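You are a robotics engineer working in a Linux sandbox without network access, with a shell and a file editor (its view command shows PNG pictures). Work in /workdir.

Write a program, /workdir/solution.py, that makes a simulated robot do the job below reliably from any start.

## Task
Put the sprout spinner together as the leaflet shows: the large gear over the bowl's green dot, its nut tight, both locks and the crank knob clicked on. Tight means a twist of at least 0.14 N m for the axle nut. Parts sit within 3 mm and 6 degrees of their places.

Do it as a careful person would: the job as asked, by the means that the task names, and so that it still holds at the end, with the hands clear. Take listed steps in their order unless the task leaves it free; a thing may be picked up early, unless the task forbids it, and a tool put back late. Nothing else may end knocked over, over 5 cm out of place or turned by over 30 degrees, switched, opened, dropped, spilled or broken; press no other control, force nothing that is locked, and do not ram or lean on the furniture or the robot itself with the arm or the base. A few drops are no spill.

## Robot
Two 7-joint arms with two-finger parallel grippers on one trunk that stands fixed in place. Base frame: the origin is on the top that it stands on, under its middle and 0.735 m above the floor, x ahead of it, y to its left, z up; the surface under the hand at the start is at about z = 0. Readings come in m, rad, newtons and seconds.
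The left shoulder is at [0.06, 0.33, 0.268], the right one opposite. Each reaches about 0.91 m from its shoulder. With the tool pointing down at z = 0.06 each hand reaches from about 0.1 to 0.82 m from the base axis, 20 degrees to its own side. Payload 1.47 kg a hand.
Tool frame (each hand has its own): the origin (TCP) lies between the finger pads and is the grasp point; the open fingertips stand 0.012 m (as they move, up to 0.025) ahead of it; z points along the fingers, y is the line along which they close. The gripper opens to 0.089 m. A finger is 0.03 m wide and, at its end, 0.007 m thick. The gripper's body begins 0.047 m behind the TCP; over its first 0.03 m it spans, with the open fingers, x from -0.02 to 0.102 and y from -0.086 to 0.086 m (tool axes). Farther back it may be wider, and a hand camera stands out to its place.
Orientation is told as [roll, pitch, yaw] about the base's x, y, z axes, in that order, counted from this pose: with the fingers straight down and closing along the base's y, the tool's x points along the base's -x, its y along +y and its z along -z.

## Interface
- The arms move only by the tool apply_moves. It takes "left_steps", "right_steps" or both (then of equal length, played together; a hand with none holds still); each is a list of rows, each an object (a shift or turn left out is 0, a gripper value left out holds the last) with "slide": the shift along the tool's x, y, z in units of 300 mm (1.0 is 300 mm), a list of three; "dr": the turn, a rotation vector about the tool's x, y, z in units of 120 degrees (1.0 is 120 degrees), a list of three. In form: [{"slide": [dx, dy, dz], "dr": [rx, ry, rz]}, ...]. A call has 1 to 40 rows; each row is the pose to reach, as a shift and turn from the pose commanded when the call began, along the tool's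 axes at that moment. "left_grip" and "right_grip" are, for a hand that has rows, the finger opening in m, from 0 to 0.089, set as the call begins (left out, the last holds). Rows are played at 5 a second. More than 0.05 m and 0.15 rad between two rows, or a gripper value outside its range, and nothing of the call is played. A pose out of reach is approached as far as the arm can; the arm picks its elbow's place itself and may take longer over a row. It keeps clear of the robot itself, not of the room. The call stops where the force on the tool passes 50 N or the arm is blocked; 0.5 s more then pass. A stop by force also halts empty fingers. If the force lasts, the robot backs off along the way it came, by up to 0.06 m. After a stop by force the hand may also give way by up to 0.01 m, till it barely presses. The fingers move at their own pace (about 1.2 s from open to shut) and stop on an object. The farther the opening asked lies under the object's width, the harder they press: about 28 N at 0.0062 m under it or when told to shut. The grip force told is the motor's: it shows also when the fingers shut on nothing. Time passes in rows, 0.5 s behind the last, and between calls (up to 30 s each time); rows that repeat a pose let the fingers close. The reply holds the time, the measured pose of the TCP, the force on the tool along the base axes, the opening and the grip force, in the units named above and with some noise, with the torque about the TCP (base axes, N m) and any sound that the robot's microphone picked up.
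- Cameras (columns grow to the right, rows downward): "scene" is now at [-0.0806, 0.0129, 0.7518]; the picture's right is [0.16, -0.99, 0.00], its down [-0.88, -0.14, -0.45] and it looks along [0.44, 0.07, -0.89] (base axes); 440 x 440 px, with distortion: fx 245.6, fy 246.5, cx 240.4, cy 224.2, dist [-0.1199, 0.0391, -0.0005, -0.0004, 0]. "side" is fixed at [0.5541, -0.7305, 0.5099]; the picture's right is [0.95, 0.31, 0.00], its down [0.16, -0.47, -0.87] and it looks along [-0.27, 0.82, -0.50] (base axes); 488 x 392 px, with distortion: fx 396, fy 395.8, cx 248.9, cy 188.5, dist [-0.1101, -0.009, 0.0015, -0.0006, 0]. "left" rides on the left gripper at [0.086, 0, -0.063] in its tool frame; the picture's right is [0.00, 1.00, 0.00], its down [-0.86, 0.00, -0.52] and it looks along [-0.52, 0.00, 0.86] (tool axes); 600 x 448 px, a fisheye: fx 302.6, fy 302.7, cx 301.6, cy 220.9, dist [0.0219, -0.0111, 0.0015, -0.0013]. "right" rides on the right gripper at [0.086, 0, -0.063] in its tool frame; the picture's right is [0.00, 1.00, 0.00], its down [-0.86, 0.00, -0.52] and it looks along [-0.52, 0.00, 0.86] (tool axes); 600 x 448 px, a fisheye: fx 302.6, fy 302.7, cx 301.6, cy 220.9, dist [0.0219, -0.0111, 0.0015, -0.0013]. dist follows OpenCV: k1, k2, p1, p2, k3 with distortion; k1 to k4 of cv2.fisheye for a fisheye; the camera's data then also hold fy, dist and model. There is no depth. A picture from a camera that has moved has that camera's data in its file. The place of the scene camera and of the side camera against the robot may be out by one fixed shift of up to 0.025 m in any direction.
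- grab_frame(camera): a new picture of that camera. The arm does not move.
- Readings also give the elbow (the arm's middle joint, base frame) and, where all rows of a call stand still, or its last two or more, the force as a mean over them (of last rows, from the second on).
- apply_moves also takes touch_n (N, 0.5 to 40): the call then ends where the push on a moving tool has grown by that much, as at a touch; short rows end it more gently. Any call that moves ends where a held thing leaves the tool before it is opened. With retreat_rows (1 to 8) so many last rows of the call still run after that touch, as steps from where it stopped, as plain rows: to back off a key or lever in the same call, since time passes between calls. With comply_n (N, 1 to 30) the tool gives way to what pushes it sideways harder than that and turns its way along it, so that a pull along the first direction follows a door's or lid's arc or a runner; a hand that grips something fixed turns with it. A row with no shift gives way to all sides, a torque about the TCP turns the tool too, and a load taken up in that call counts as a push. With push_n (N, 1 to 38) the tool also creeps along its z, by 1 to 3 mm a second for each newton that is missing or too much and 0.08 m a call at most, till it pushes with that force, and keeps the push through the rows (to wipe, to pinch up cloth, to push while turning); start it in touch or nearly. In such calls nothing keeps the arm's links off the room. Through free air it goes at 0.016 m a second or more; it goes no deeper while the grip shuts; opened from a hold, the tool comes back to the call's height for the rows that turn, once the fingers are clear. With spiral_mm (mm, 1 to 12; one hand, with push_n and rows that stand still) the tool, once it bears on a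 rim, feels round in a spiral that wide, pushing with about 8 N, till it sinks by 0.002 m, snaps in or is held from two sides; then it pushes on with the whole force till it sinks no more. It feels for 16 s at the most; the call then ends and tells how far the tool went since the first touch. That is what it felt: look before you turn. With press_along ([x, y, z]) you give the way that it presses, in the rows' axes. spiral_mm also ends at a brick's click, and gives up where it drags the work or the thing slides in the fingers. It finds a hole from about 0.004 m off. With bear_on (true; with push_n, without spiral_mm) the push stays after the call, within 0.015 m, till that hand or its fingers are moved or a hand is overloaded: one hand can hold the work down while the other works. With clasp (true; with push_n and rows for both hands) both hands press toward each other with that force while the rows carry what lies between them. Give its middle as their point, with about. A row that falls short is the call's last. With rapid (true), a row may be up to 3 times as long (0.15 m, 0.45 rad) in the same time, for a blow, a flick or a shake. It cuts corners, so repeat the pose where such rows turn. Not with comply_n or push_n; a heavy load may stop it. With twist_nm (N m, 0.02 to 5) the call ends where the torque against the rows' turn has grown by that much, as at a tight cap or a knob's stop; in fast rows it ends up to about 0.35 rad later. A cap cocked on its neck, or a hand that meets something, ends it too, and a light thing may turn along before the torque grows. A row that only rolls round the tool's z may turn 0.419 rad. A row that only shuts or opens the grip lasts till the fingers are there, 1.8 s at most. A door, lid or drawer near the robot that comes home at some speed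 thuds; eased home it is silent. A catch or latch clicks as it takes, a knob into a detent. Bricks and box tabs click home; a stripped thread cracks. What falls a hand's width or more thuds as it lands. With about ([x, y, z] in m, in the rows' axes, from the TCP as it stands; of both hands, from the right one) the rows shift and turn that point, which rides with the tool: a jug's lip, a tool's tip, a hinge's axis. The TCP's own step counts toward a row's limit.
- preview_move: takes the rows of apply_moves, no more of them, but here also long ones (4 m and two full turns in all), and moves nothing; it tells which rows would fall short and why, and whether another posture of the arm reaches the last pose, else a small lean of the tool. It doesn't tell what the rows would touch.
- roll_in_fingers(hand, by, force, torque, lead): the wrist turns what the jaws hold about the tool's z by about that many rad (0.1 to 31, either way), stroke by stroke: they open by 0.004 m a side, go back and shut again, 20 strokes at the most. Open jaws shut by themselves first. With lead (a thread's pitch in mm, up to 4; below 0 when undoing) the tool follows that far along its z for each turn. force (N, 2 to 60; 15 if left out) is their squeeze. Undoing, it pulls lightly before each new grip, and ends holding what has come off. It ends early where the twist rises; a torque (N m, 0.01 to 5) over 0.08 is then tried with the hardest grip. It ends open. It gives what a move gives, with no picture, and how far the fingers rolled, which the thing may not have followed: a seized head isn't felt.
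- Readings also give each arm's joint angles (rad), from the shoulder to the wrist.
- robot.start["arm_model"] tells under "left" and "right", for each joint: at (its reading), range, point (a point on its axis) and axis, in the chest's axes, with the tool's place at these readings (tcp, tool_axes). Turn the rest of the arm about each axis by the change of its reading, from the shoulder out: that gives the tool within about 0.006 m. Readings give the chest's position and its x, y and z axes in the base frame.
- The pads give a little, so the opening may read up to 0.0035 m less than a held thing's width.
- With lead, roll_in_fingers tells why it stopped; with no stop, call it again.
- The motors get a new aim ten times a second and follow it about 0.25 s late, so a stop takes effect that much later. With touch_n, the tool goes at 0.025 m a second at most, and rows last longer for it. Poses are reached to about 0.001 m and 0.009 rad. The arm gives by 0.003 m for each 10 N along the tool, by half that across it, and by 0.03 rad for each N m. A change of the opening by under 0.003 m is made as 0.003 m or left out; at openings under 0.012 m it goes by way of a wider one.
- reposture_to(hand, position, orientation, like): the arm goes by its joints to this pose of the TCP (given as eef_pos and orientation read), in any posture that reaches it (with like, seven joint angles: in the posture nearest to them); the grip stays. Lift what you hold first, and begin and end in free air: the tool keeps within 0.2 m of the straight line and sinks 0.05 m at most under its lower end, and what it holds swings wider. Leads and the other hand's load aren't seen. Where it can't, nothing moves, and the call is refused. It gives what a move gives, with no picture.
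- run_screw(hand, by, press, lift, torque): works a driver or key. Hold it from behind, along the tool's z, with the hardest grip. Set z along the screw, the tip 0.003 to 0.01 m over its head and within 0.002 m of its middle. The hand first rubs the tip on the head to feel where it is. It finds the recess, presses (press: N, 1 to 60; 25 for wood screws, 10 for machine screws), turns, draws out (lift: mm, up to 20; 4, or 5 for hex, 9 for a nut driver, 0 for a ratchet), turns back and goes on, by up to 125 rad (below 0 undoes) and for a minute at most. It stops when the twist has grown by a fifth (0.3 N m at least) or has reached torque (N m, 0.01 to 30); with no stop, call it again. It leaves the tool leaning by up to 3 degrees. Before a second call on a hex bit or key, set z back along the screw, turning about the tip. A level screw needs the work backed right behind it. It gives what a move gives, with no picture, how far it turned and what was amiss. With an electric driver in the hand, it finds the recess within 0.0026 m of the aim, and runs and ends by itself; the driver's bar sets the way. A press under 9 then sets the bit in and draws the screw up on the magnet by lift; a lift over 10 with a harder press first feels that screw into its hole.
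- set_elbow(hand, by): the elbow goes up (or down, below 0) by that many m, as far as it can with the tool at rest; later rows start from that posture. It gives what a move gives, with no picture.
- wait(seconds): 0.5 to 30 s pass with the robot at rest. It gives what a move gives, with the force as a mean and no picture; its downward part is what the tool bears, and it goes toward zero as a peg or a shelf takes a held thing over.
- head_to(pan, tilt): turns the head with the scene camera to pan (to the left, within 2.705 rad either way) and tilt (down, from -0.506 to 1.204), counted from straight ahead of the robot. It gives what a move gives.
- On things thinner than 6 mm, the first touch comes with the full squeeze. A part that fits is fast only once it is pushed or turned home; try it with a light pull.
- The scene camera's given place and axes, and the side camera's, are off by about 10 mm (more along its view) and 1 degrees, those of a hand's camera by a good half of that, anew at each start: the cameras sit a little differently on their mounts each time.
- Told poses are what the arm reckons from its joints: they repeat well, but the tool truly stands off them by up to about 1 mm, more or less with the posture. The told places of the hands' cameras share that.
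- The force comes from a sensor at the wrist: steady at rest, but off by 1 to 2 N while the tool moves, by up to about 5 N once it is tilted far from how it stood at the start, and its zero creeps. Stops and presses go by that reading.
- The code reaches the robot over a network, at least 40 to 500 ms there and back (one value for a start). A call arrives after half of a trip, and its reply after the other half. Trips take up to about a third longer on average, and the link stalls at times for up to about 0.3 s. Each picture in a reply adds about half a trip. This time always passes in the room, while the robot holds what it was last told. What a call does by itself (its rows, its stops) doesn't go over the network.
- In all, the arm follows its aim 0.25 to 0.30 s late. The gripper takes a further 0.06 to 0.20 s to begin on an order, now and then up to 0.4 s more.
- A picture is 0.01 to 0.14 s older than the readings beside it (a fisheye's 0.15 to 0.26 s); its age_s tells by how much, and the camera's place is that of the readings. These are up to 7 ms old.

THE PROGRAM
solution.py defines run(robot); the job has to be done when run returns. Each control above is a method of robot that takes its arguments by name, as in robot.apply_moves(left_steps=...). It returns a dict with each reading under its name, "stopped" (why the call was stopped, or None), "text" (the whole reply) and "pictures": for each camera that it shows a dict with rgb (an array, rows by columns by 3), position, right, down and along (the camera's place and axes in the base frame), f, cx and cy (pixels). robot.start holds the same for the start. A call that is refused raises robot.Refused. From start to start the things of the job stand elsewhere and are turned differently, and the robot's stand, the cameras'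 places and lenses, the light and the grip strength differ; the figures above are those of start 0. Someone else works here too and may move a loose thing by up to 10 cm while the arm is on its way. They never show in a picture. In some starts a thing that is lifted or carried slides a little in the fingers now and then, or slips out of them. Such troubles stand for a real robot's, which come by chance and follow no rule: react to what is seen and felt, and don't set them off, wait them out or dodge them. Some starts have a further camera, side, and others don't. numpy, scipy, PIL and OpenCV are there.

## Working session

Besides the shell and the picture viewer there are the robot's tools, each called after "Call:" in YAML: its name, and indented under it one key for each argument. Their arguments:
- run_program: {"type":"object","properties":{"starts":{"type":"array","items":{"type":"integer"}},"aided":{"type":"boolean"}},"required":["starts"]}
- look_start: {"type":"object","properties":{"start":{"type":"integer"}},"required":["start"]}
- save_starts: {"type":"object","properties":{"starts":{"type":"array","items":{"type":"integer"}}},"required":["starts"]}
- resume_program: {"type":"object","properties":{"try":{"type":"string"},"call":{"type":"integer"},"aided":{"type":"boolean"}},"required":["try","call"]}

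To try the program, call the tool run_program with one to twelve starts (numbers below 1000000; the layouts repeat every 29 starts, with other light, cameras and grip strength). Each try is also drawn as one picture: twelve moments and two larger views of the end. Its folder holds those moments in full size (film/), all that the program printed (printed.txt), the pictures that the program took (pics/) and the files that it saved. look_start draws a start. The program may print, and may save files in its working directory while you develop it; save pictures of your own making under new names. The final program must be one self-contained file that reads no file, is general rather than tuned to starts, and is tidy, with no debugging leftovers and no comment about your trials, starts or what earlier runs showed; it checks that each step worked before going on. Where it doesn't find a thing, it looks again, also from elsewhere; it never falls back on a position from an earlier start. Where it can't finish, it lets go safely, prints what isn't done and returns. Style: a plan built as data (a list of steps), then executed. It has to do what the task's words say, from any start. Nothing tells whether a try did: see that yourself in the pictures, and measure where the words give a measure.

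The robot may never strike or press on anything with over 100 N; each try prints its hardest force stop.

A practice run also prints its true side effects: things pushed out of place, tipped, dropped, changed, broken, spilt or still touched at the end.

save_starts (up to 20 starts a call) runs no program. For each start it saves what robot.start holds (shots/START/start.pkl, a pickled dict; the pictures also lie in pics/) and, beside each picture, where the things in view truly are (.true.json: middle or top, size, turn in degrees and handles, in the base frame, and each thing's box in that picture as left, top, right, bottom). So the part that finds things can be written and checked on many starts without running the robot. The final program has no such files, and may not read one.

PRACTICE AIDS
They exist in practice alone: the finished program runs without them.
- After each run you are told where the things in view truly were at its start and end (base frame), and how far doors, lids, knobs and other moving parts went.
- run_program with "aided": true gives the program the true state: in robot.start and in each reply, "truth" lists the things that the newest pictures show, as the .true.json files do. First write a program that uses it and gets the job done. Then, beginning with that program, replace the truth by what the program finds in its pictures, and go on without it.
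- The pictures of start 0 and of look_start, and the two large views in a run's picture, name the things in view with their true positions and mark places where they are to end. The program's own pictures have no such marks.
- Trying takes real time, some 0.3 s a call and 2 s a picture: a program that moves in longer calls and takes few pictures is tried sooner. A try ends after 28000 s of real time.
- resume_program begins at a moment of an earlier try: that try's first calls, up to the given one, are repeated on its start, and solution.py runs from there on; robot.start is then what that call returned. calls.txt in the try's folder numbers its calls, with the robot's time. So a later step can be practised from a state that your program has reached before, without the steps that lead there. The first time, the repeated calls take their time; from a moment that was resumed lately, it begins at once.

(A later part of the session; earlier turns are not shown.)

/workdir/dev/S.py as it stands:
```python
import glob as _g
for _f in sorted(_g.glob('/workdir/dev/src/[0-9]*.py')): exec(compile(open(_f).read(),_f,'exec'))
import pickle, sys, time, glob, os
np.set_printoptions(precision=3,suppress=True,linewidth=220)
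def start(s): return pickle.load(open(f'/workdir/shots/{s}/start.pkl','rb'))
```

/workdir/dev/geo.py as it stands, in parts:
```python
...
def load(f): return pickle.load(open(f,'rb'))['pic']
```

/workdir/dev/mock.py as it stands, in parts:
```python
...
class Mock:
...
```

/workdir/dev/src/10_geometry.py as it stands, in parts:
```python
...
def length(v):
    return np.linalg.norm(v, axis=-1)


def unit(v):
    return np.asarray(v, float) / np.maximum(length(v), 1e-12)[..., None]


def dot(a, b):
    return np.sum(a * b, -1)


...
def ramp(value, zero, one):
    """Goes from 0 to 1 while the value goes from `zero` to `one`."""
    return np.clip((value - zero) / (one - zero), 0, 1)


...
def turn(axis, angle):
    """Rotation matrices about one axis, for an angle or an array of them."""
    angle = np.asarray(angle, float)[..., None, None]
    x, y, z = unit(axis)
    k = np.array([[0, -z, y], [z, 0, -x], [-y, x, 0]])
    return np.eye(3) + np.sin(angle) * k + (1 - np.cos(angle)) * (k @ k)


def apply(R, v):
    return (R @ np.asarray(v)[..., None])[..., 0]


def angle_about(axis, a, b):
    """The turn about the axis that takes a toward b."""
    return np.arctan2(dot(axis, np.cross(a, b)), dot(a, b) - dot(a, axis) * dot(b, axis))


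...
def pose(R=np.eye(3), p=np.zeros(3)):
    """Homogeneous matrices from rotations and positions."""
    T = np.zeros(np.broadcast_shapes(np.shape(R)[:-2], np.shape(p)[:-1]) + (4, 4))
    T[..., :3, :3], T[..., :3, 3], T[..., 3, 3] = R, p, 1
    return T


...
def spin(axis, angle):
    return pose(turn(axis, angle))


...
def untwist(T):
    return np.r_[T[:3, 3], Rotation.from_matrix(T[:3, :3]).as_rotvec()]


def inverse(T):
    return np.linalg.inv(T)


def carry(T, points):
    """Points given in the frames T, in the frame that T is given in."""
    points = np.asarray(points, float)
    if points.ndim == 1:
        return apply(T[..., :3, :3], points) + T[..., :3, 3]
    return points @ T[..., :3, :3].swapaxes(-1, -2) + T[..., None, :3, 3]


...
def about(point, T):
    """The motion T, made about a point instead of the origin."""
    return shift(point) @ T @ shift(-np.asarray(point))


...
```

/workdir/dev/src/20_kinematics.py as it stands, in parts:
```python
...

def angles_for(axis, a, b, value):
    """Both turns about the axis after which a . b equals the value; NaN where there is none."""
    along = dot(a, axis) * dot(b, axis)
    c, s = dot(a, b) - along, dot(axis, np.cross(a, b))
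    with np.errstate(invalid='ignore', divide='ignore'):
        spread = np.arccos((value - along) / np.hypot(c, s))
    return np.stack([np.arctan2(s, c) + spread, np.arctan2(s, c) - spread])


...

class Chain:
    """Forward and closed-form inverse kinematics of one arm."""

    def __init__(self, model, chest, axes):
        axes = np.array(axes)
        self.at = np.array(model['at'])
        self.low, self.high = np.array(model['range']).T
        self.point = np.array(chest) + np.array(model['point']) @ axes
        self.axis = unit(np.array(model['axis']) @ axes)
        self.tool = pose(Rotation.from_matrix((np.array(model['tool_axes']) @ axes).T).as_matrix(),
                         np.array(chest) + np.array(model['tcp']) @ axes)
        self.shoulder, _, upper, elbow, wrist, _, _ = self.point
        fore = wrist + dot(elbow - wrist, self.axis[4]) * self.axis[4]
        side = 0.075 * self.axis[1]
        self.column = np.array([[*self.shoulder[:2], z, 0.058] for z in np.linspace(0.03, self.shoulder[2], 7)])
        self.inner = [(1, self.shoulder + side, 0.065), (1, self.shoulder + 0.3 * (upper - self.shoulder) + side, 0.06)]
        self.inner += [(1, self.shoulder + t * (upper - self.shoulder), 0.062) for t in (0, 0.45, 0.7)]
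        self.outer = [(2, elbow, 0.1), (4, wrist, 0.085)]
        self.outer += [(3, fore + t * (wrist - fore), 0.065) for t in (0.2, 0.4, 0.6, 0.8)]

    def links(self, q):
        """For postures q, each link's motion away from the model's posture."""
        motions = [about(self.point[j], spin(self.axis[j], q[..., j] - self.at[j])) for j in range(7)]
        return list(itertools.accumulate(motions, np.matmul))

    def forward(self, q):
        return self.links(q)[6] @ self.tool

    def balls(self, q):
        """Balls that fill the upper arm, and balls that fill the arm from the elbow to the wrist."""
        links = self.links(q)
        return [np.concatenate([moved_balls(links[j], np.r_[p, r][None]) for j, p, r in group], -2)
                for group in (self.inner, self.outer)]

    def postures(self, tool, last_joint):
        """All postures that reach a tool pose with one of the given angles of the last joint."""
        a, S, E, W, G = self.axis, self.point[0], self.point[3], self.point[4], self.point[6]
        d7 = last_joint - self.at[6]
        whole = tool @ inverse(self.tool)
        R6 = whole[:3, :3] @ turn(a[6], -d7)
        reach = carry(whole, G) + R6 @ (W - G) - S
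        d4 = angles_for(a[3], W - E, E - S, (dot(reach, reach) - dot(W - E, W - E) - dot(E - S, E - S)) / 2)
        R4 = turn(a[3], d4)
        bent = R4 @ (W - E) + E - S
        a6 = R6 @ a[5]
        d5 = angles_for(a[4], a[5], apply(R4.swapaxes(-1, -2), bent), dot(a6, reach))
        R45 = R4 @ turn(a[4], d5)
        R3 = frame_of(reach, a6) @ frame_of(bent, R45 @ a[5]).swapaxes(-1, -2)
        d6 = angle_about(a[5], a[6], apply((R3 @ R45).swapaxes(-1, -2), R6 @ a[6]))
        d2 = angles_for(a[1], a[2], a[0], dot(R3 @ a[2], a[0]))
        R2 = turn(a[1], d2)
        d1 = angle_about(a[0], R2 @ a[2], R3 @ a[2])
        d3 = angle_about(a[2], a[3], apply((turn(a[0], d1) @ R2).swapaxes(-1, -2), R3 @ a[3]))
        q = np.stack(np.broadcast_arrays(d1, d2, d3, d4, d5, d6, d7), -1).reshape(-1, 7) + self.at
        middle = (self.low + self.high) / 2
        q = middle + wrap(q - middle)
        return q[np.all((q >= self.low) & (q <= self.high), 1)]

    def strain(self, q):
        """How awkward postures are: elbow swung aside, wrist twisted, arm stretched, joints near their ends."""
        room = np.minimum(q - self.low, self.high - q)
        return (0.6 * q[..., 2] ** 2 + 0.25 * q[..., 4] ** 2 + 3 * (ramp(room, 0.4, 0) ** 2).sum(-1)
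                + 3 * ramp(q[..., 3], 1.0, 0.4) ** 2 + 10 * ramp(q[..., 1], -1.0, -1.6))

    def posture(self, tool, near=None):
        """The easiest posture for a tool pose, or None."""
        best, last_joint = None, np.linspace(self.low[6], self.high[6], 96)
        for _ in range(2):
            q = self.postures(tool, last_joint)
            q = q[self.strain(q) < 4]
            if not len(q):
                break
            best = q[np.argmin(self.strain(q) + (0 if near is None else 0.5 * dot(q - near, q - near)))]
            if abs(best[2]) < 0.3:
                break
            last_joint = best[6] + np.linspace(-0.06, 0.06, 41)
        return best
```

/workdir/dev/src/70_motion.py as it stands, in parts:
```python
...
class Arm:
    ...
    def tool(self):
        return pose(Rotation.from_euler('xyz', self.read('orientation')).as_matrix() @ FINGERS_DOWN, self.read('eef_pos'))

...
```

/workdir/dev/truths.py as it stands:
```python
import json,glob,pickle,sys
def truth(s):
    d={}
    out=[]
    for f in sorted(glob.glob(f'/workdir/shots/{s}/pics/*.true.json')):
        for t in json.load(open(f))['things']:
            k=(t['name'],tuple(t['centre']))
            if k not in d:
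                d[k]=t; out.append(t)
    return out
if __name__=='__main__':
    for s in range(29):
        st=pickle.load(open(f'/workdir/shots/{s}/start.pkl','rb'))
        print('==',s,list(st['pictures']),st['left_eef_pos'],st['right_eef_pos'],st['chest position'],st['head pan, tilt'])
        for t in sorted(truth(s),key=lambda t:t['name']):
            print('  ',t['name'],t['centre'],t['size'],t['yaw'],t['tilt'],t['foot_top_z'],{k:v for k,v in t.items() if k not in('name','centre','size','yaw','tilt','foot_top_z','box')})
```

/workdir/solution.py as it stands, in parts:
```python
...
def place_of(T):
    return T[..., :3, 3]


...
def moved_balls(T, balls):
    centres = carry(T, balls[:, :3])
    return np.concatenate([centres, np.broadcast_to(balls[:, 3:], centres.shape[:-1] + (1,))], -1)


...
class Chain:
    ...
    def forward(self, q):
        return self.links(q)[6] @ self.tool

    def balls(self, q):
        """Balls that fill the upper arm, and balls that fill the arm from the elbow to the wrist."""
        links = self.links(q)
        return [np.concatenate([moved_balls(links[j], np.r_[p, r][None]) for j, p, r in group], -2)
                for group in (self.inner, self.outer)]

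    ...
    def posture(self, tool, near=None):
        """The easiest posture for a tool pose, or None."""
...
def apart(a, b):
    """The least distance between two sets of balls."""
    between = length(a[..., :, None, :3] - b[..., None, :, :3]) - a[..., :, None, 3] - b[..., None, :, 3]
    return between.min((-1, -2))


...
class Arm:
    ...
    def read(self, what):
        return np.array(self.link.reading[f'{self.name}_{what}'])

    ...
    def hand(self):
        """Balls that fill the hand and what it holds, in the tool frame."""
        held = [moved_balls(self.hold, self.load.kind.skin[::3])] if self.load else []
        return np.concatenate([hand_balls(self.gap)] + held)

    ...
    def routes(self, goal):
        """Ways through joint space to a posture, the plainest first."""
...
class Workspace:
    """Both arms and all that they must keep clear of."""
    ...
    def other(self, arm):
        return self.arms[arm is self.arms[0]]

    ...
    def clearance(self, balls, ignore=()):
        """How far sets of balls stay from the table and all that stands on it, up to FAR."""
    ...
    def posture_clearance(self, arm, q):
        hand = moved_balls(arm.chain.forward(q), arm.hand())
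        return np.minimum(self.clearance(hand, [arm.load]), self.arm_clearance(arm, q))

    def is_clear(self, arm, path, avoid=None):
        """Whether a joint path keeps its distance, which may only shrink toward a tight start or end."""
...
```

```bash
cd /workdir; cat > dev/t13.py <<'E'
import sys,os,pickle; sys.path.insert(0,'/workdir/dev')
import numpy as np
from mock import Mock
from truths import truth
G={}; exec(compile(open('/workdir/solution.py').read(),'solution.py','exec'),G); globals().update({k:v for k,v in G.items() if not k.startswith('__')})
np.set_printoptions(precision=3,suppress=True,linewidth=200)
def why(w,arm,q):
    inner, outer = arm.chain.balls(q); hand = moved_balls(arm.chain.forward(q), arm.hand()); other = w.other(arm).chain
    sh = np.r_[other.column, [[*other.shoulder, 0.08]]]
    d=dict(hand=w.clearance(hand,[arm.load]),outer=w.clearance(outer),osh=apart(outer,sh),hsh=apart(hand,sh),hcol=apart(hand,arm.chain.column),hin=apart(hand,inner))
    return {k:round(float(v)*1000) for k,v in d.items() if v<.03}
e0=Workspace.easiest
def easiest(w,arm,T,**k):
    o=e0(w,arm,T,**k)
    if not o:
        print('  none for',arm.name)
        for t in T:
            q=arm.chain.posture(t,near=arm.q)
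            if q is not None: print('     ',place_of(t),q.round(2),why(w,arm,q))
    return o
Workspace.easiest=easiest
t0=Workspace.travel
def travel(w,arm,target,goal,*a,**k):
    try: return t0(w,arm,target,goal,*a,**k)
    except Trouble:
        print('  noway',arm.name,arm.q.round(2),goal.round(2),place_of(arm.tool),place_of(target))
        for path in arm.routes(goal):
            c=w.posture_clearance(arm,path); i=c.argmin(); print('      ',len(path),i,w.is_clear(arm,path),why(w,arm,path[i]))
        raise
Workspace.travel=travel
os.makedirs('/tmp/mk',exist_ok=True); os.chdir('/tmp/mk')
if __name__=='__main__':
  for s in map(int,sys.argv[1:]):
    st=pickle.load(open(f'/workdir/shots/{s}/start.pkl','rb')); st['truth']=truth(s); print('=====',s)
    G['run'](Mock(G,st))
E
python3 dev/t13.py 0 3 12 | grep -av '#\|planned' | cut -c1-200 | head -150
```

```text
===== 0
table -0.61 0.8400000000000001
  none for right
      [0.293 0.073 0.215] [-0.61 -0.43  1.5   2.06  0.47  1.16 -2.66] {'outer': -10}
NO VIEW calib 0
  none for right
      [0.293 0.073 0.215] [-0.75 -1.    1.35  2.    0.96  1.52 -1.47] {'outer': -96}
NO VIEW calib 0
  none for right
      [0.293 0.073 0.215] [-0.75 -1.    1.35  2.    0.96  1.51  0.07] {'outer': -96}
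NO VIEW calib 0
  none for right
      [0.293 0.073 0.215] [-0.75 -1.    1.35  2.    0.96  1.52  1.6 ] {'outer': -96}
NO VIEW calib 0
===== 3
table -0.9199999999999999 0.49
  none for left
      [0.191 0.067 0.134] [ 1.34 -0.49 -0.24  2.78 -0.15  0.84 -0.87] {'outer': -49}
      [0.197 0.066 0.134] [ 1.22 -0.46 -0.13  2.77 -0.08  0.83 -0.42] {'outer': -38}
      [0.197 0.085 0.134] [ 1.44 -0.77 -0.53  2.96 -0.38  0.74 -0.3 ] {'outer': -105}
      [0.203 0.067 0.134] [ 1.22 -0.46 -0.15  2.77 -0.09  0.83  0.1 ] {'outer': -37}
      [0.193 0.084 0.134] [ 1.37 -0.76 -0.36  2.99 -0.39  0.71  0.3 ] {'outer': -105}
      [0.208 0.072 0.134] [ 1.09 -0.46 -0.04  2.77 -0.02  0.83  0.55] {'outer': -36}
      [0.19  0.082 0.134] [ 1.29 -0.69 -0.16  2.96 -0.33  0.73  0.87] {'outer': -99}
      [0.209 0.078 0.134] [ 1.09 -0.48 -0.05  2.79 -0.03  0.84  1.06] {'outer': -42}
      [0.19  0.078 0.134] [ 1.2  -0.59  0.01  2.88 -0.25  0.79  1.38] {'outer': -71}
      [0.208 0.084 0.134] [ 0.95 -0.51  0.08  2.8   0.05  0.85  1.51] {'outer': -48}
      [0.191 0.074 0.134] [ 1.06 -0.48  0.18  2.78 -0.15  0.87  1.83] {'outer': -43}
      [0.203 0.089 0.134] [ 0.93 -0.54  0.11  2.82  0.07  0.86  2.03] {'outer': -55}
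      [0.193 0.071 0.134] [ 0.98 -0.39  0.22  2.69 -0.09  0.96  2.28] {'outer': -15}
      [0.197 0.09  0.134] [ 0.91 -0.56  0.15  2.84  0.1   0.87  2.54] {'outer': -58}
      [0.197 0.071 0.134] [ 0.82 -0.34  0.32  2.63  0.02  1.01  2.67] {'outer': 5}
      [0.191 0.089 0.134] [ 0.38 -0.72  0.72  2.81  0.55  0.98  2.74] {'outer': -4}
NO VIEW spinner basket 0.197 0.078 0
  noway left [ 0.22  0.25  0.23  2.21 -0.09  0.69  2.6 ] [-0.05 -0.51  0.7   2.87 -2.66 -0.74  2.31] [0.488 0.125 0.079] [0.147 0.212 0.09 ]
       66 60 False {'hand': 16}
       86 75 False {'hcol': 27, 'hin': 23}
       100 48 False {'outer': 10}
       147 60 False {'outer': -105}
       87 82 False {'hand': 15}
       98 35 False {'outer': 14}
       112 43 False {'outer': 12}
       152 60 False {'outer': -105}
       95 26 False {'outer': -32}
       110 26 False {'outer': -32}
       122 28 False {'outer': -32}
       159 59 False {'outer': -105}
the left arm has no free way
  noway left [-0.21 -0.61  0.8   2.89 -2.53 -0.8   2.66] [ 0.12 -0.18  0.15  2.51 -0.19  1.01  2.48] [0.146 0.211 0.09 ] [0.385 0.279 0.132]
       60 3 False {'hand': 12}
       77 60 False {'outer': 21}
       96 79 False {'outer': 23}
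       127 45 False {'outer': -105}
       79 2 False {'hand': 14}
       94 64 False {'outer': 21}
       103 70 False {'outer': 20}
       140 45 False {'outer': -105}
       83 64 False {'outer': -20}
       103 83 False {'outer': -20}
       113 93 False {'outer': -20}
       142 45 False {'outer': -105}
the left arm has no free way
  none for left
      [0.372 0.28  0.133] [ 0.73 -0.46 -0.59  2.71 -0.33  0.85 -1.68] {'outer': -47}
      [0.378 0.279 0.133] [ 0.63 -0.4  -0.48  2.69 -0.25  0.83 -1.22] {'outer': -28}
      [0.378 0.298 0.133] [ 0.82 -0.55 -0.85  2.71 -0.28  0.82 -1.34] {'outer': -81}
      [0.384 0.28  0.133] [ 0.54 -0.36 -0.39  2.68 -0.19  0.81 -0.75] {'outer': -14}
      [0.374 0.297 0.133] [ 0.69 -0.6  -0.74  2.8  -0.34  0.72 -0.78] {'outer': -88}
      [0.389 0.285 0.133] [ 0.41 -0.34 -0.27  2.67 -0.12  0.8  -0.29] {'outer': 0}
      [0.371 0.295 0.133] [ 0.59 -0.62 -0.59  2.87 -0.4   0.66 -0.17] {'outer': -74}
      [0.39  0.291 0.133] [ 0.39 -0.33 -0.27  2.66 -0.12  0.8   0.21] {'outer': 2}
      [0.371 0.291 0.133] [ 0.48 -0.58 -0.4   2.88 -0.41  0.64  0.43] {'outer': -49}
      [0.389 0.297 0.133] [ 0.24 -0.33 -0.15  2.67 -0.07  0.8   0.68] {'outer': 12}
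      [0.372 0.287 0.133] [ 0.38 -0.51 -0.2   2.84 -0.37  0.68  1.  ] {'outer': -22}
      [0.384 0.302 0.133] [ 0.23 -0.35 -0.15  2.69 -0.07  0.8   1.19] {'outer': 10}
      [0.374 0.284 0.133] [ 0.29 -0.42 -0.05  2.76 -0.31  0.77  1.51] {'outer': 3}
      [0.378 0.303 0.133] [ 0.21 -0.38 -0.13  2.71 -0.06  0.81  1.7 ] {'outer': 9}
      [0.378 0.284 0.133] [ 0.35 -0.32 -0.09  2.66 -0.29  0.88  2.03] {'outer': 12}
      [0.372 0.302 0.133] [ 0.17 -0.4  -0.08  2.73 -0.04  0.81  2.22] {'outer': 11}
NO VIEW drive disc 0.378 0.291 0
  none for right
      [ 0.195 -0.297  0.085] [ 1.42 -0.64 -0.81  2.93  2.5  -0.8   1.21] {'hcol': -25}
      [ 0.214 -0.297  0.081] [ 1.94 -1.   -1.39  2.72  2.27 -1.16  1.35] {'hand': 13, 'hcol': 14}
      [ 0.231 -0.297  0.072] [ 2.16 -1.   -1.74  2.44  2.41 -1.24  1.09] {'hand': -12}
      [ 0.245 -0.297  0.059] [ 1.5   0.6  -1.37  2.52  0.52  1.45  2.72] {'hand': -31}
      [ 0.195 -0.294  0.085] [ 1.54 -0.71 -0.86  2.94  2.43 -0.85  0.81] {'hcol': -24}
      [ 0.211 -0.284  0.081] [ 2.15 -1.   -1.41  2.74  2.23 -1.23  1.08] {'hcol': 15}
      [ 0.226 -0.276  0.072] [ 2.46 -1.   -1.75  2.46  2.34 -1.32  0.92] {'hand': 6}
      [ 0.238 -0.269  0.059] [-0.11  0.78  0.67  2.14  2.73 -1.25  0.4 ] {'hand': -31, 'outer': -7}
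      [ 0.193 -0.292  0.085] [ 1.62 -0.78 -0.89  2.96  2.37 -0.91  0.4 ] {'hcol': 14}
      [ 0.203 -0.275  0.081] [ 2.33 -0.99 -1.38  2.8   2.18 -1.27  0.81] {'hand': 12, 'hcol': 27}
      [ 0.211 -0.261  0.072] [ 0.21  0.36  0.58  2.45  2.76 -0.97  0.08] {'hand': -13}
      [ 0.218 -0.249  0.059] [ 0.36  0.67  0.5   2.23  2.7  -1.19  0.21] {'hand': -31, 'outer': 15}
      [ 0.191 -0.291  0.085] [ 1.69 -0.86 -0.92  2.98  2.32 -0.96 -0.03] {'hand': 20, 'hcol': -6, 'hin': 23}
      [ 0.191 -0.272  0.081] [ 2.39 -0.78 -1.28  2.88  2.23 -1.13  0.42] {'hand': 7, 'hcol': 17}
      [ 0.191 -0.255  0.072] [ 0.77  0.23  0.32  2.59  2.74 -0.87 -0.12] {'hand': -8}
      [ 0.191 -0.241  0.059] [ 0.86  0.56  0.34  2.4   2.65 -1.07  0.08] {'hand': -24, 'outer': 2}
      [ 0.188 -0.291  0.085] [ 1.74 -0.93 -0.93  3.    2.28 -1.02 -0.48] {'hand': 20, 'hcol': -10, 'hin': 20}
      [ 0.178 -0.275  0.081] [ 1.94 -0.39 -0.73  2.94  2.5  -0.81 -0.3 ] {'hand': 20, 'hcol': -14, 'hin': 23}
      [ 0.17  -0.26   0.072] [ 1.4   0.09  0.05  2.78  2.68 -0.77 -0.23] {'hand': 19, 'outer': 5, 'hcol': -4}
      [ 0.163 -0.248  0.059] [ 1.24  0.47  0.38  2.63  2.54 -0.96  0.13] {'hand': 28, 'outer': -45, 'hcol': 10}
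      [ 0.186 -0.293  0.085] [ 1.78 -1.   -0.95  3.02  2.25 -1.07 -0.95] {'hand': 27, 'hcol': 15, 'hin': 23}
      [ 0.169 -0.283  0.081] [ 1.87 -0.59 -0.45  3.1   2.46 -0.84 -0.58] {'hcol': -18, 'hin': -12}
      [ 0.155 -0.275  0.072] [ 1.71 -0.08  0.22  3.01  2.64 -0.7  -0.23] {'hcol': -42, 'hin': 1}
      [ 0.143 -0.268  0.059] [ 1.76  0.39  0.43  2.86  2.52 -0.82  0.24] {'hand': 28, 'outer': -11, 'hcol': -50}
      [ 0.185 -0.295  0.085] [ 1.76 -1.   -0.94  3.02  2.26 -1.07 -1.49] {'hcol': 9, 'hin': 22}
      [ 0.135 -0.295  0.059] [ 2.33  0.4   0.69  3.03  2.68 -0.68  0.44] {'hand': 29, 'hcol': -77, 'hin': -9}
      [ 0.185 -0.298  0.085] [ 1.74 -1.   -0.94  3.03  2.26 -1.07 -2.04] {'hcol': 9, 'hin': 21}
      [ 0.142 -0.323  0.059] [-1.56  0.5  -0.96  3.05 -2.55 -0.75 -0.65] {'hand': 16, 'hcol': -77, 'hin': -5}
      [ 0.187 -0.3    0.085] [ 0.85 -0.45 -0.43  2.9   2.85 -0.67  2.78] {'hcol': 14, 'hin': 22}
      [ 0.177 -0.317  0.081] [ 0.65 -0.86 -0.69  3.05  2.69 -0.69  2.55] {'hcol': -19, 'hin': -12}
      [ 0.169 -0.331  0.072] [ 0.37 -0.98 -1.21  3.02  2.6  -0.73  1.93] {'hand': 15, 'hcol': -42, 'hin': 2}
      [ 0.162 -0.343  0.059] [ 0.41 -1.   -1.77  2.84  2.61 -0.77  1.43] {'hand': 0, 'hcol': -49}
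      [ 0.189 -0.301  0.085] [ 1.14 -0.53 -0.63  2.92  2.67 -0.72  2.51] {'hand': 26, 'hcol': -11, 'hin': 19}
      [ 0.189 -0.32   0.081] [ 0.96 -0.78 -1.    2.92  2.6  -0.76  2.1 ] {'hcol': -15, 'hin': 23}
      [ 0.189 -0.337  0.072] [ 0.94 -1.   -1.44  2.81  2.5  -0.86  1.79] {'hcol': -3}
      [ 0.189 -0.351  0.059] [ 0.94  1.09 -1.69  2.89  1.06  1.89  2.81] {'hand': 17, 'hcol': 11}
      [ 0.192 -0.301  0.085] [ 1.17 -0.53 -0.66  2.91  2.66 -0.73  2.  ] {'hand': 21, 'hcol': -7, 'hin': 22}
      [ 0.202 -0.317  0.081] [ 1.38 -0.94 -1.22  2.84  2.39 -0.95  1.95] {'hand': 19, 'hcol': 18}
      [ 0.21  -0.332  0.072] [ 1.41 -1.   -1.59  2.63  2.49 -1.    1.54] {'hand': 17}
      [ 0.217 -0.344  0.059] [ 1.11  0.86 -1.59  2.71  0.9   1.69  2.79] {'hand': 4}
      [ 0.194 -0.299  0.085] [ 1.3  -0.58 -0.73  2.92  2.58 -0.76  1.6 ] {'hand': 22, 'hcol': 12, 'hin': 30}
      [ 0.211 -0.309  0.081] [ 1.69 -1.   -1.33  2.76  2.31 -1.08  1.66] {'hand': 8, 'hcol': 26}
      [ 0.225 -0.317  0.072] [ 1.81 -1.   -1.69  2.5   2.46 -1.13  1.3 ] {'hand': -8}
      [ 0.237 -0.324  0.059] [ 1.29  0.72 -1.47  2.58  0.72  1.56  2.75] {'hand': -24}
NO VIEW axle nut 0.190 -0.296 0
  none for right
      [ 0.195 -0.297  0.085] [ 1.42 -0.64 -0.81  2.93  2.5  -0.8   1.21] {'hcol': -25}
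      [ 0.214 -0.297  0.081] [ 1.94 -1.   -1.39  2.72  2.27 -1.16  1.35] {'hand': 13, 'hcol': 14}
      [ 0.231 -0.297  0.072] [ 2.16 -1.   -1.74  2.44  2.41 -1.24  1.09] {'hand': -12}
      [ 0.245 -0.297  0.059] [ 1.5   0.6  -1.37  2.52  0.52  1.45  2.72] {'hand': -31}
      [ 0.195 -0.294  0.085] [ 1.54 -0.71 -0.86  2.94  2.43 -0.85  0.81] {'hcol': -24}
      [ 0.211 -0.284  0.081] [ 2.15 -1.   -1.41  2.74  2.23 -1.23  1.08] {'hcol': 15}
      [ 0.226 -0.276  0.072] [ 2.46 -1.   -1.75  2.46  2.34 -1.32  0.92] {'hand': 6}
      [ 0.238 -0.269  0.059] [-0.11  0.78  0.67  2.14  2.73 -1.25  0.4 ] {'hand': -31, 'outer': -7}
      [ 0.193 -0.292  0.085] [ 1.62 -0.78 -0.89  2.96  2.37 -0.91  0.4 ] {'hcol': 14}
      [ 0.203 -0.275  0.081] [ 2.33 -0.99 -1.38  2.8   2.18 -1.27  0.81] {'hand': 12, 'hcol': 27}
      [ 0.211 -0.261  0.072] [ 0.21  0.36  0.58  2.45  2.76 -0.97  0.08] {'hand': -13}
      [ 0.218 -0.249  0.059] [ 0.36  0.67  0.5   2.23  2.7  -1.19  0.21] {'hand': -31, 'outer': 15}
      [ 0.191 -0.291  0.085] [ 1.69 -0.86 -0.92  2.98  2.32 -0.96 -0.03] {'hand': 20, 'hcol': -6, 'hin': 23}
      [ 0.191 -0.272  0.081] [ 2.39 -0.78 -1.28  2.88  2.23 -1.13  0.42] {'hand': 7, 'hcol': 17}
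      [ 0.191 -0.255  0.072] [ 0.77  0.23  0.32  2.59  2.74 -0.87 -0.12] {'hand': -8}
      [ 0.191 -0.241  0.059] [ 0.86  0.56  0.34  2.4   2.65 -1.07  0.08] {'hand': -24, 'outer': 2}
      [ 0.188 -0.291  0.085] [ 1.74 -0.93 -0.93  3.    2.28 -1.02 -0.48] {'hand': 20, 'hcol': -10, 'hin': 20}
      [ 0.178 -0.275  0.081] [ 1.94 -0.39 -0.73  2.94  2.5  -0.81 -0.3 ] {'hand': 20, 'hcol': -14, 'hin': 23}
      [ 0.17  -0.26   0.072] [ 1.4   0.09  0.05  2.78  2.68 -0.77 -0.23] {'hand': 19, 'outer': 5, 'hcol': -4}
      [ 0.163 -0.248  0.059] [ 1.24  0.47  0.38  2.63  2.54 -0.96  0.13] {'hand': 28, 'outer': -45, 'hcol': 10}
      [ 0.186 -0.293  0.085] [ 1.78 -1.   -0.95  3.02  2.25 -1.07 -0.95] {'hand': 27, 'hcol': 15, 'hin': 23}
      [ 0.169 -0.283  0.081] [ 1.87 -0.59 -0.45  3.1   2.46 -0.84 -0.58] {'hcol': -18, 'hin': -12}
      [ 0.155 -0.275  0.072] [ 1.71 -0.08  0.22  3.01  2.64 -0.7  -0.23] {'hcol': -42, 'hin': 1}
```

```bash
cd /workdir/dev/src; python3 - <<'E'
s=open('20_kinematics.py').read()
a=s.index("def angles_for(")
s=s[:a]+'''class Chain:
    """Kinematics of one arm. The inverse keeps the elbow upright over the line from shoulder to wrist."""

    def __init__(self, model, chest, axes):
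        axes = np.array(axes)
        self.low, self.high = np.array(model['range']).T
        self.point = np.array(chest) + np.array(model['point']) @ axes
        self.axis = unit(np.array(model['axis']) @ axes)
        self.tool = pose(Rotation.from_matrix((np.array(model['tool_axes']) @ axes).T).as_matrix(),
                         np.array(chest) + np.array(model['tcp']) @ axes)
        to_zero = np.array(self.links(-np.array(model['at'])))
        self.point = apply(to_zero[:, :3, :3], self.point) + place_of(to_zero)
        self.axis, self.tool = apply(to_zero[:, :3, :3], self.axis), to_zero[6] @ self.tool
        self.shoulder, _, upper, elbow, wrist, _, _ = self.point
        fore = wrist + dot(elbow - wrist, self.axis[4]) * self.axis[4]
        self.column = np.array([[*self.shoulder[:2], z, 0.058] for z in np.linspace(0.03, self.shoulder[2], 7)])
        self.inner = [(1, self.shoulder + t * (upper - self.shoulder) + aside * self.axis[1], 0.06)
                      for t, aside in ((0, 0), (0, 0.08), (0.3, 0.07), (0.45, 0), (0.7, 0))]
        self.outer = [(link, joint + aside * self.axis[link + 1], 0.06)
                      for link, joint in ((2, elbow), (4, wrist)) for aside in (-0.04, 0.04)]
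        self.outer += [(2, self.shoulder + 0.85 * (upper - self.shoulder), 0.055)]
        self.outer += [(3, fore + t * (wrist - fore), 0.06) for t in (0.2, 0.4, 0.6, 0.8)]

    def links(self, q):
        """For postures q, each link's motion away from the zero posture."""
        motions = [about(self.point[j], spin(self.axis[j], q[..., j])) for j in range(7)]
        return list(itertools.accumulate(motions, np.matmul))

    def forward(self, q):
        return self.links(q)[6] @ self.tool

    def balls(self, q):
        """Balls that fill the upper arm, and balls that fill the arm from the elbow to the wrist."""
        links = self.links(q)
        return [np.concatenate([moved_balls(links[j], np.r_[p, r][None]) for j, p, r in group], -2)
                for group in (self.inner, self.outer)]

    def solve(self, tools, q7):
        """The postures that bring the wrist to its place for given last joints, and by how much each is askew."""
        a, (S, _, _, E, W, _, G) = self.axis, self.point
        hand = tools @ inverse(self.tool) @ about(G, spin(a[6], -q7))
        reach, pitch_axis, roll_axis = carry(hand, W) - S, hand[..., :3, :3] @ a[5], hand[..., :3, :3] @ a[6]
        with np.errstate(invalid='ignore'):
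            bend = np.arccos((dot(reach, reach) - dot(W - E, W - E) - dot(E - S, E - S)) / (2 * length(W - E) * length(E - S)))
        q4 = angle_about(a[3], W - E, E - S) % (2 * math.pi) - bend
        q1 = angle_about(a[0], W - S, reach)
        q2 = angle_about(a[1], turn(a[3], q4) @ (W - E) + E - S, apply(turn(a[0], -q1), reach))
        to_forearm = turn(a[3], -q4) @ turn(a[1], -q2) @ turn(a[0], -q1)
        pitch_axis, roll_axis = apply(to_forearm, pitch_axis), apply(to_forearm, roll_axis)
        q5 = angle_about(a[4], a[5], pitch_axis)
        q6 = angle_about(a[5], a[6], apply(turn(a[4], -q5), roll_axis))
        return np.stack(np.broadcast_arrays(q1, q2, 0, q4, q5, q6, q7), -1), pitch_axis @ a[4]

    def strain(self, q):
        """How awkward postures are: wrist twisted, arm stretched, joints near their ends. Infinite if out of range."""
        room = np.minimum(q - self.low, self.high - q)
        strain = 0.3 * q[..., 4] ** 2 + 2 * (ramp(room, 0.35, 0) ** 2).sum(-1) + 3 * ramp(q[..., 3], 1.0, 0.4) ** 2
        return np.where((room > 0.08).all(-1) & (abs(q[..., 4]) < 2), strain, np.inf)

    def postures(self, tools):
        """The easiest posture for each tool pose; NaN where there is none."""
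        q7 = np.linspace(self.low[6], self.high[6], 33)
        askew = self.solve(tools[:, None], q7)[1]
        which, at = np.nonzero(askew[:, :-1] * askew[:, 1:] < 0)
        before, after = askew[which, at], askew[which, at + 1]
        found = self.solve(tools[which], q7[at] + (q7[1] - q7[0]) * before / (before - after))[0]
        strain, best = self.strain(found), np.full((len(tools), 7), np.nan)
        for i in np.argsort(-strain):
            if np.isfinite(strain[i]):
                best[which[i]] = found[i]
        return best

    def posture(self, tool):
        q = self.postures(tool[None])[0]
        return q if np.isfinite(q).all() else None
'''
open('20_kinematics.py','w').write(s)
E
cd ..; cat > t14.py <<'E'
from S import *
st=start(0); rng=np.random.default_rng(0)
for h in('left','right'):
    c=Chain(st['arm_model'][h],st['chest position'],st['chest axes']); q=np.array(st[h+'_joint angles'])
    print(c.point,c.axis,c.tool,sep='\n')
    T=c.forward(q); print(q,place_of(T),c.posture(T))
    Q=rng.uniform([-1.5,-.8,0,.9,-1.5,-.5,-2.9],[1.5,1,0,3,1.5,2.2,2.9],(500,7)); T=c.forward(Q); t=time.time(); R=c.postures(T); print(time.time()-t)
    ok=np.isfinite(R).all(1); e=np.array([untwist(inverse(a)@b) for a,b in zip(T[ok],c.forward(R[ok]))])
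    print(ok.mean(),(abs(R-Q).max(1)<.02).mean(),np.percentile(length(e[:,:3]),[50,99,100])*1000,np.percentile(length(e[:,3:]),[50,99,100])*1000); print(Q[~ok][:8])
    t=time.time(); [c.posture(T[0]) for i in range(100)]; print((time.time()-t)*10,'ms')
E
python3 t14.py
```

```text
[[ 0.06   0.33   0.268]
 [ 0.06   0.33   0.268]
 [ 0.06   0.33   0.561]
 [ 0.112  0.33   0.561]
 [ 0.035  0.33   0.903]
 [ 0.035  0.33   0.903]
 [-0.041  0.33   1.   ]]
[[ 0.     0.    -1.   ]
 [-0.     1.     0.   ]
 [-0.    -0.    -1.   ]
 [-0.001  1.    -0.   ]
 [-0.    -0.    -1.   ]
 [-0.001  1.    -0.   ]
 [-0.    -0.    -1.   ]]
[[-1.     0.001  0.    -0.041]
 [-0.001 -1.     0.     0.33 ]
 [ 0.     0.     1.     1.15 ]
 [ 0.     0.     0.     1.   ]]
[-0.637 -0.367  0.229  2.25   0.086  1.251  2.693] [0.407 0.465 0.279] None
0.02295064926147461
0.018 0.0 [0.062 0.106 0.106] [0.353 1.179 1.208]
[[ 0.411 -0.314  0.     0.935  0.94   1.964  0.618]
 [ 0.688  0.179  0.     2.613 -1.492  1.815 -2.705]
 [ 0.689 -0.484  0.     2.037 -0.601  0.641 -2.736]
 [-1.127  0.407  0.     2.192 -0.349  2.192  2.789]
 [ 0.557  0.371  0.     1.717 -1.095  1.448  0.147]
 [-0.569  0.075  0.     2.861 -0.427  1.043 -1.033]
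 [ 0.283 -0.192  0.     2.77  -0.819  1.183 -2.413]
 [ 0.998  0.617  0.     2.741 -1.324  0.408 -2.028]]
0.8780741691589355 ms
[[ 0.06  -0.33   0.268]
 [ 0.06  -0.33   0.268]
 [ 0.06  -0.33   0.561]
 [ 0.113 -0.33   0.561]
 [ 0.035 -0.33   0.904]
 [ 0.035 -0.33   0.904]
 [-0.041 -0.33   1.001]]
[[ 0.  0.  1.]
 [-0.  1. -0.]
 [ 0.  0.  1.]
 [-0.  1. -0.]
 [-0. -0.  1.]
 [-0.  1. -0.]
 [-0. -0.  1.]]
[[-1.     0.    -0.    -0.041]
 [-0.    -1.    -0.    -0.33 ]
 [-0.    -0.     1.     1.15 ]
 [ 0.     0.     0.     1.   ]]
[ 0.707  0.026  0.112  1.625 -0.003  1.492 -2.323] [0.391 0.023 0.363] None
0.021522998809814453
0.018 0.0 [0.394 0.623 0.623] [0.18  0.588 0.607]
[[-0.199  0.932  0.     2.925 -1.219  1.567 -2.148]
 [-0.551 -0.249  0.     2.703 -0.957  1.853 -0.725]
 [-1.285  0.781  0.     1.839  0.462  1.329 -0.581]
 [ 0.145 -0.073  0.     2.377 -0.255  0.591  1.577]
 [-0.623 -0.177  0.     1.378  1.113  0.58  -0.996]
 [-1.313 -0.397  0.     1.001  1.414  2.188 -2.081]
 [-1.349 -0.044  0.     1.247 -1.191  0.817  2.186]
 [ 1.458 -0.19   0.     2.272 -0.348  1.945  1.7  ]]
0.8495378494262695 ms
```

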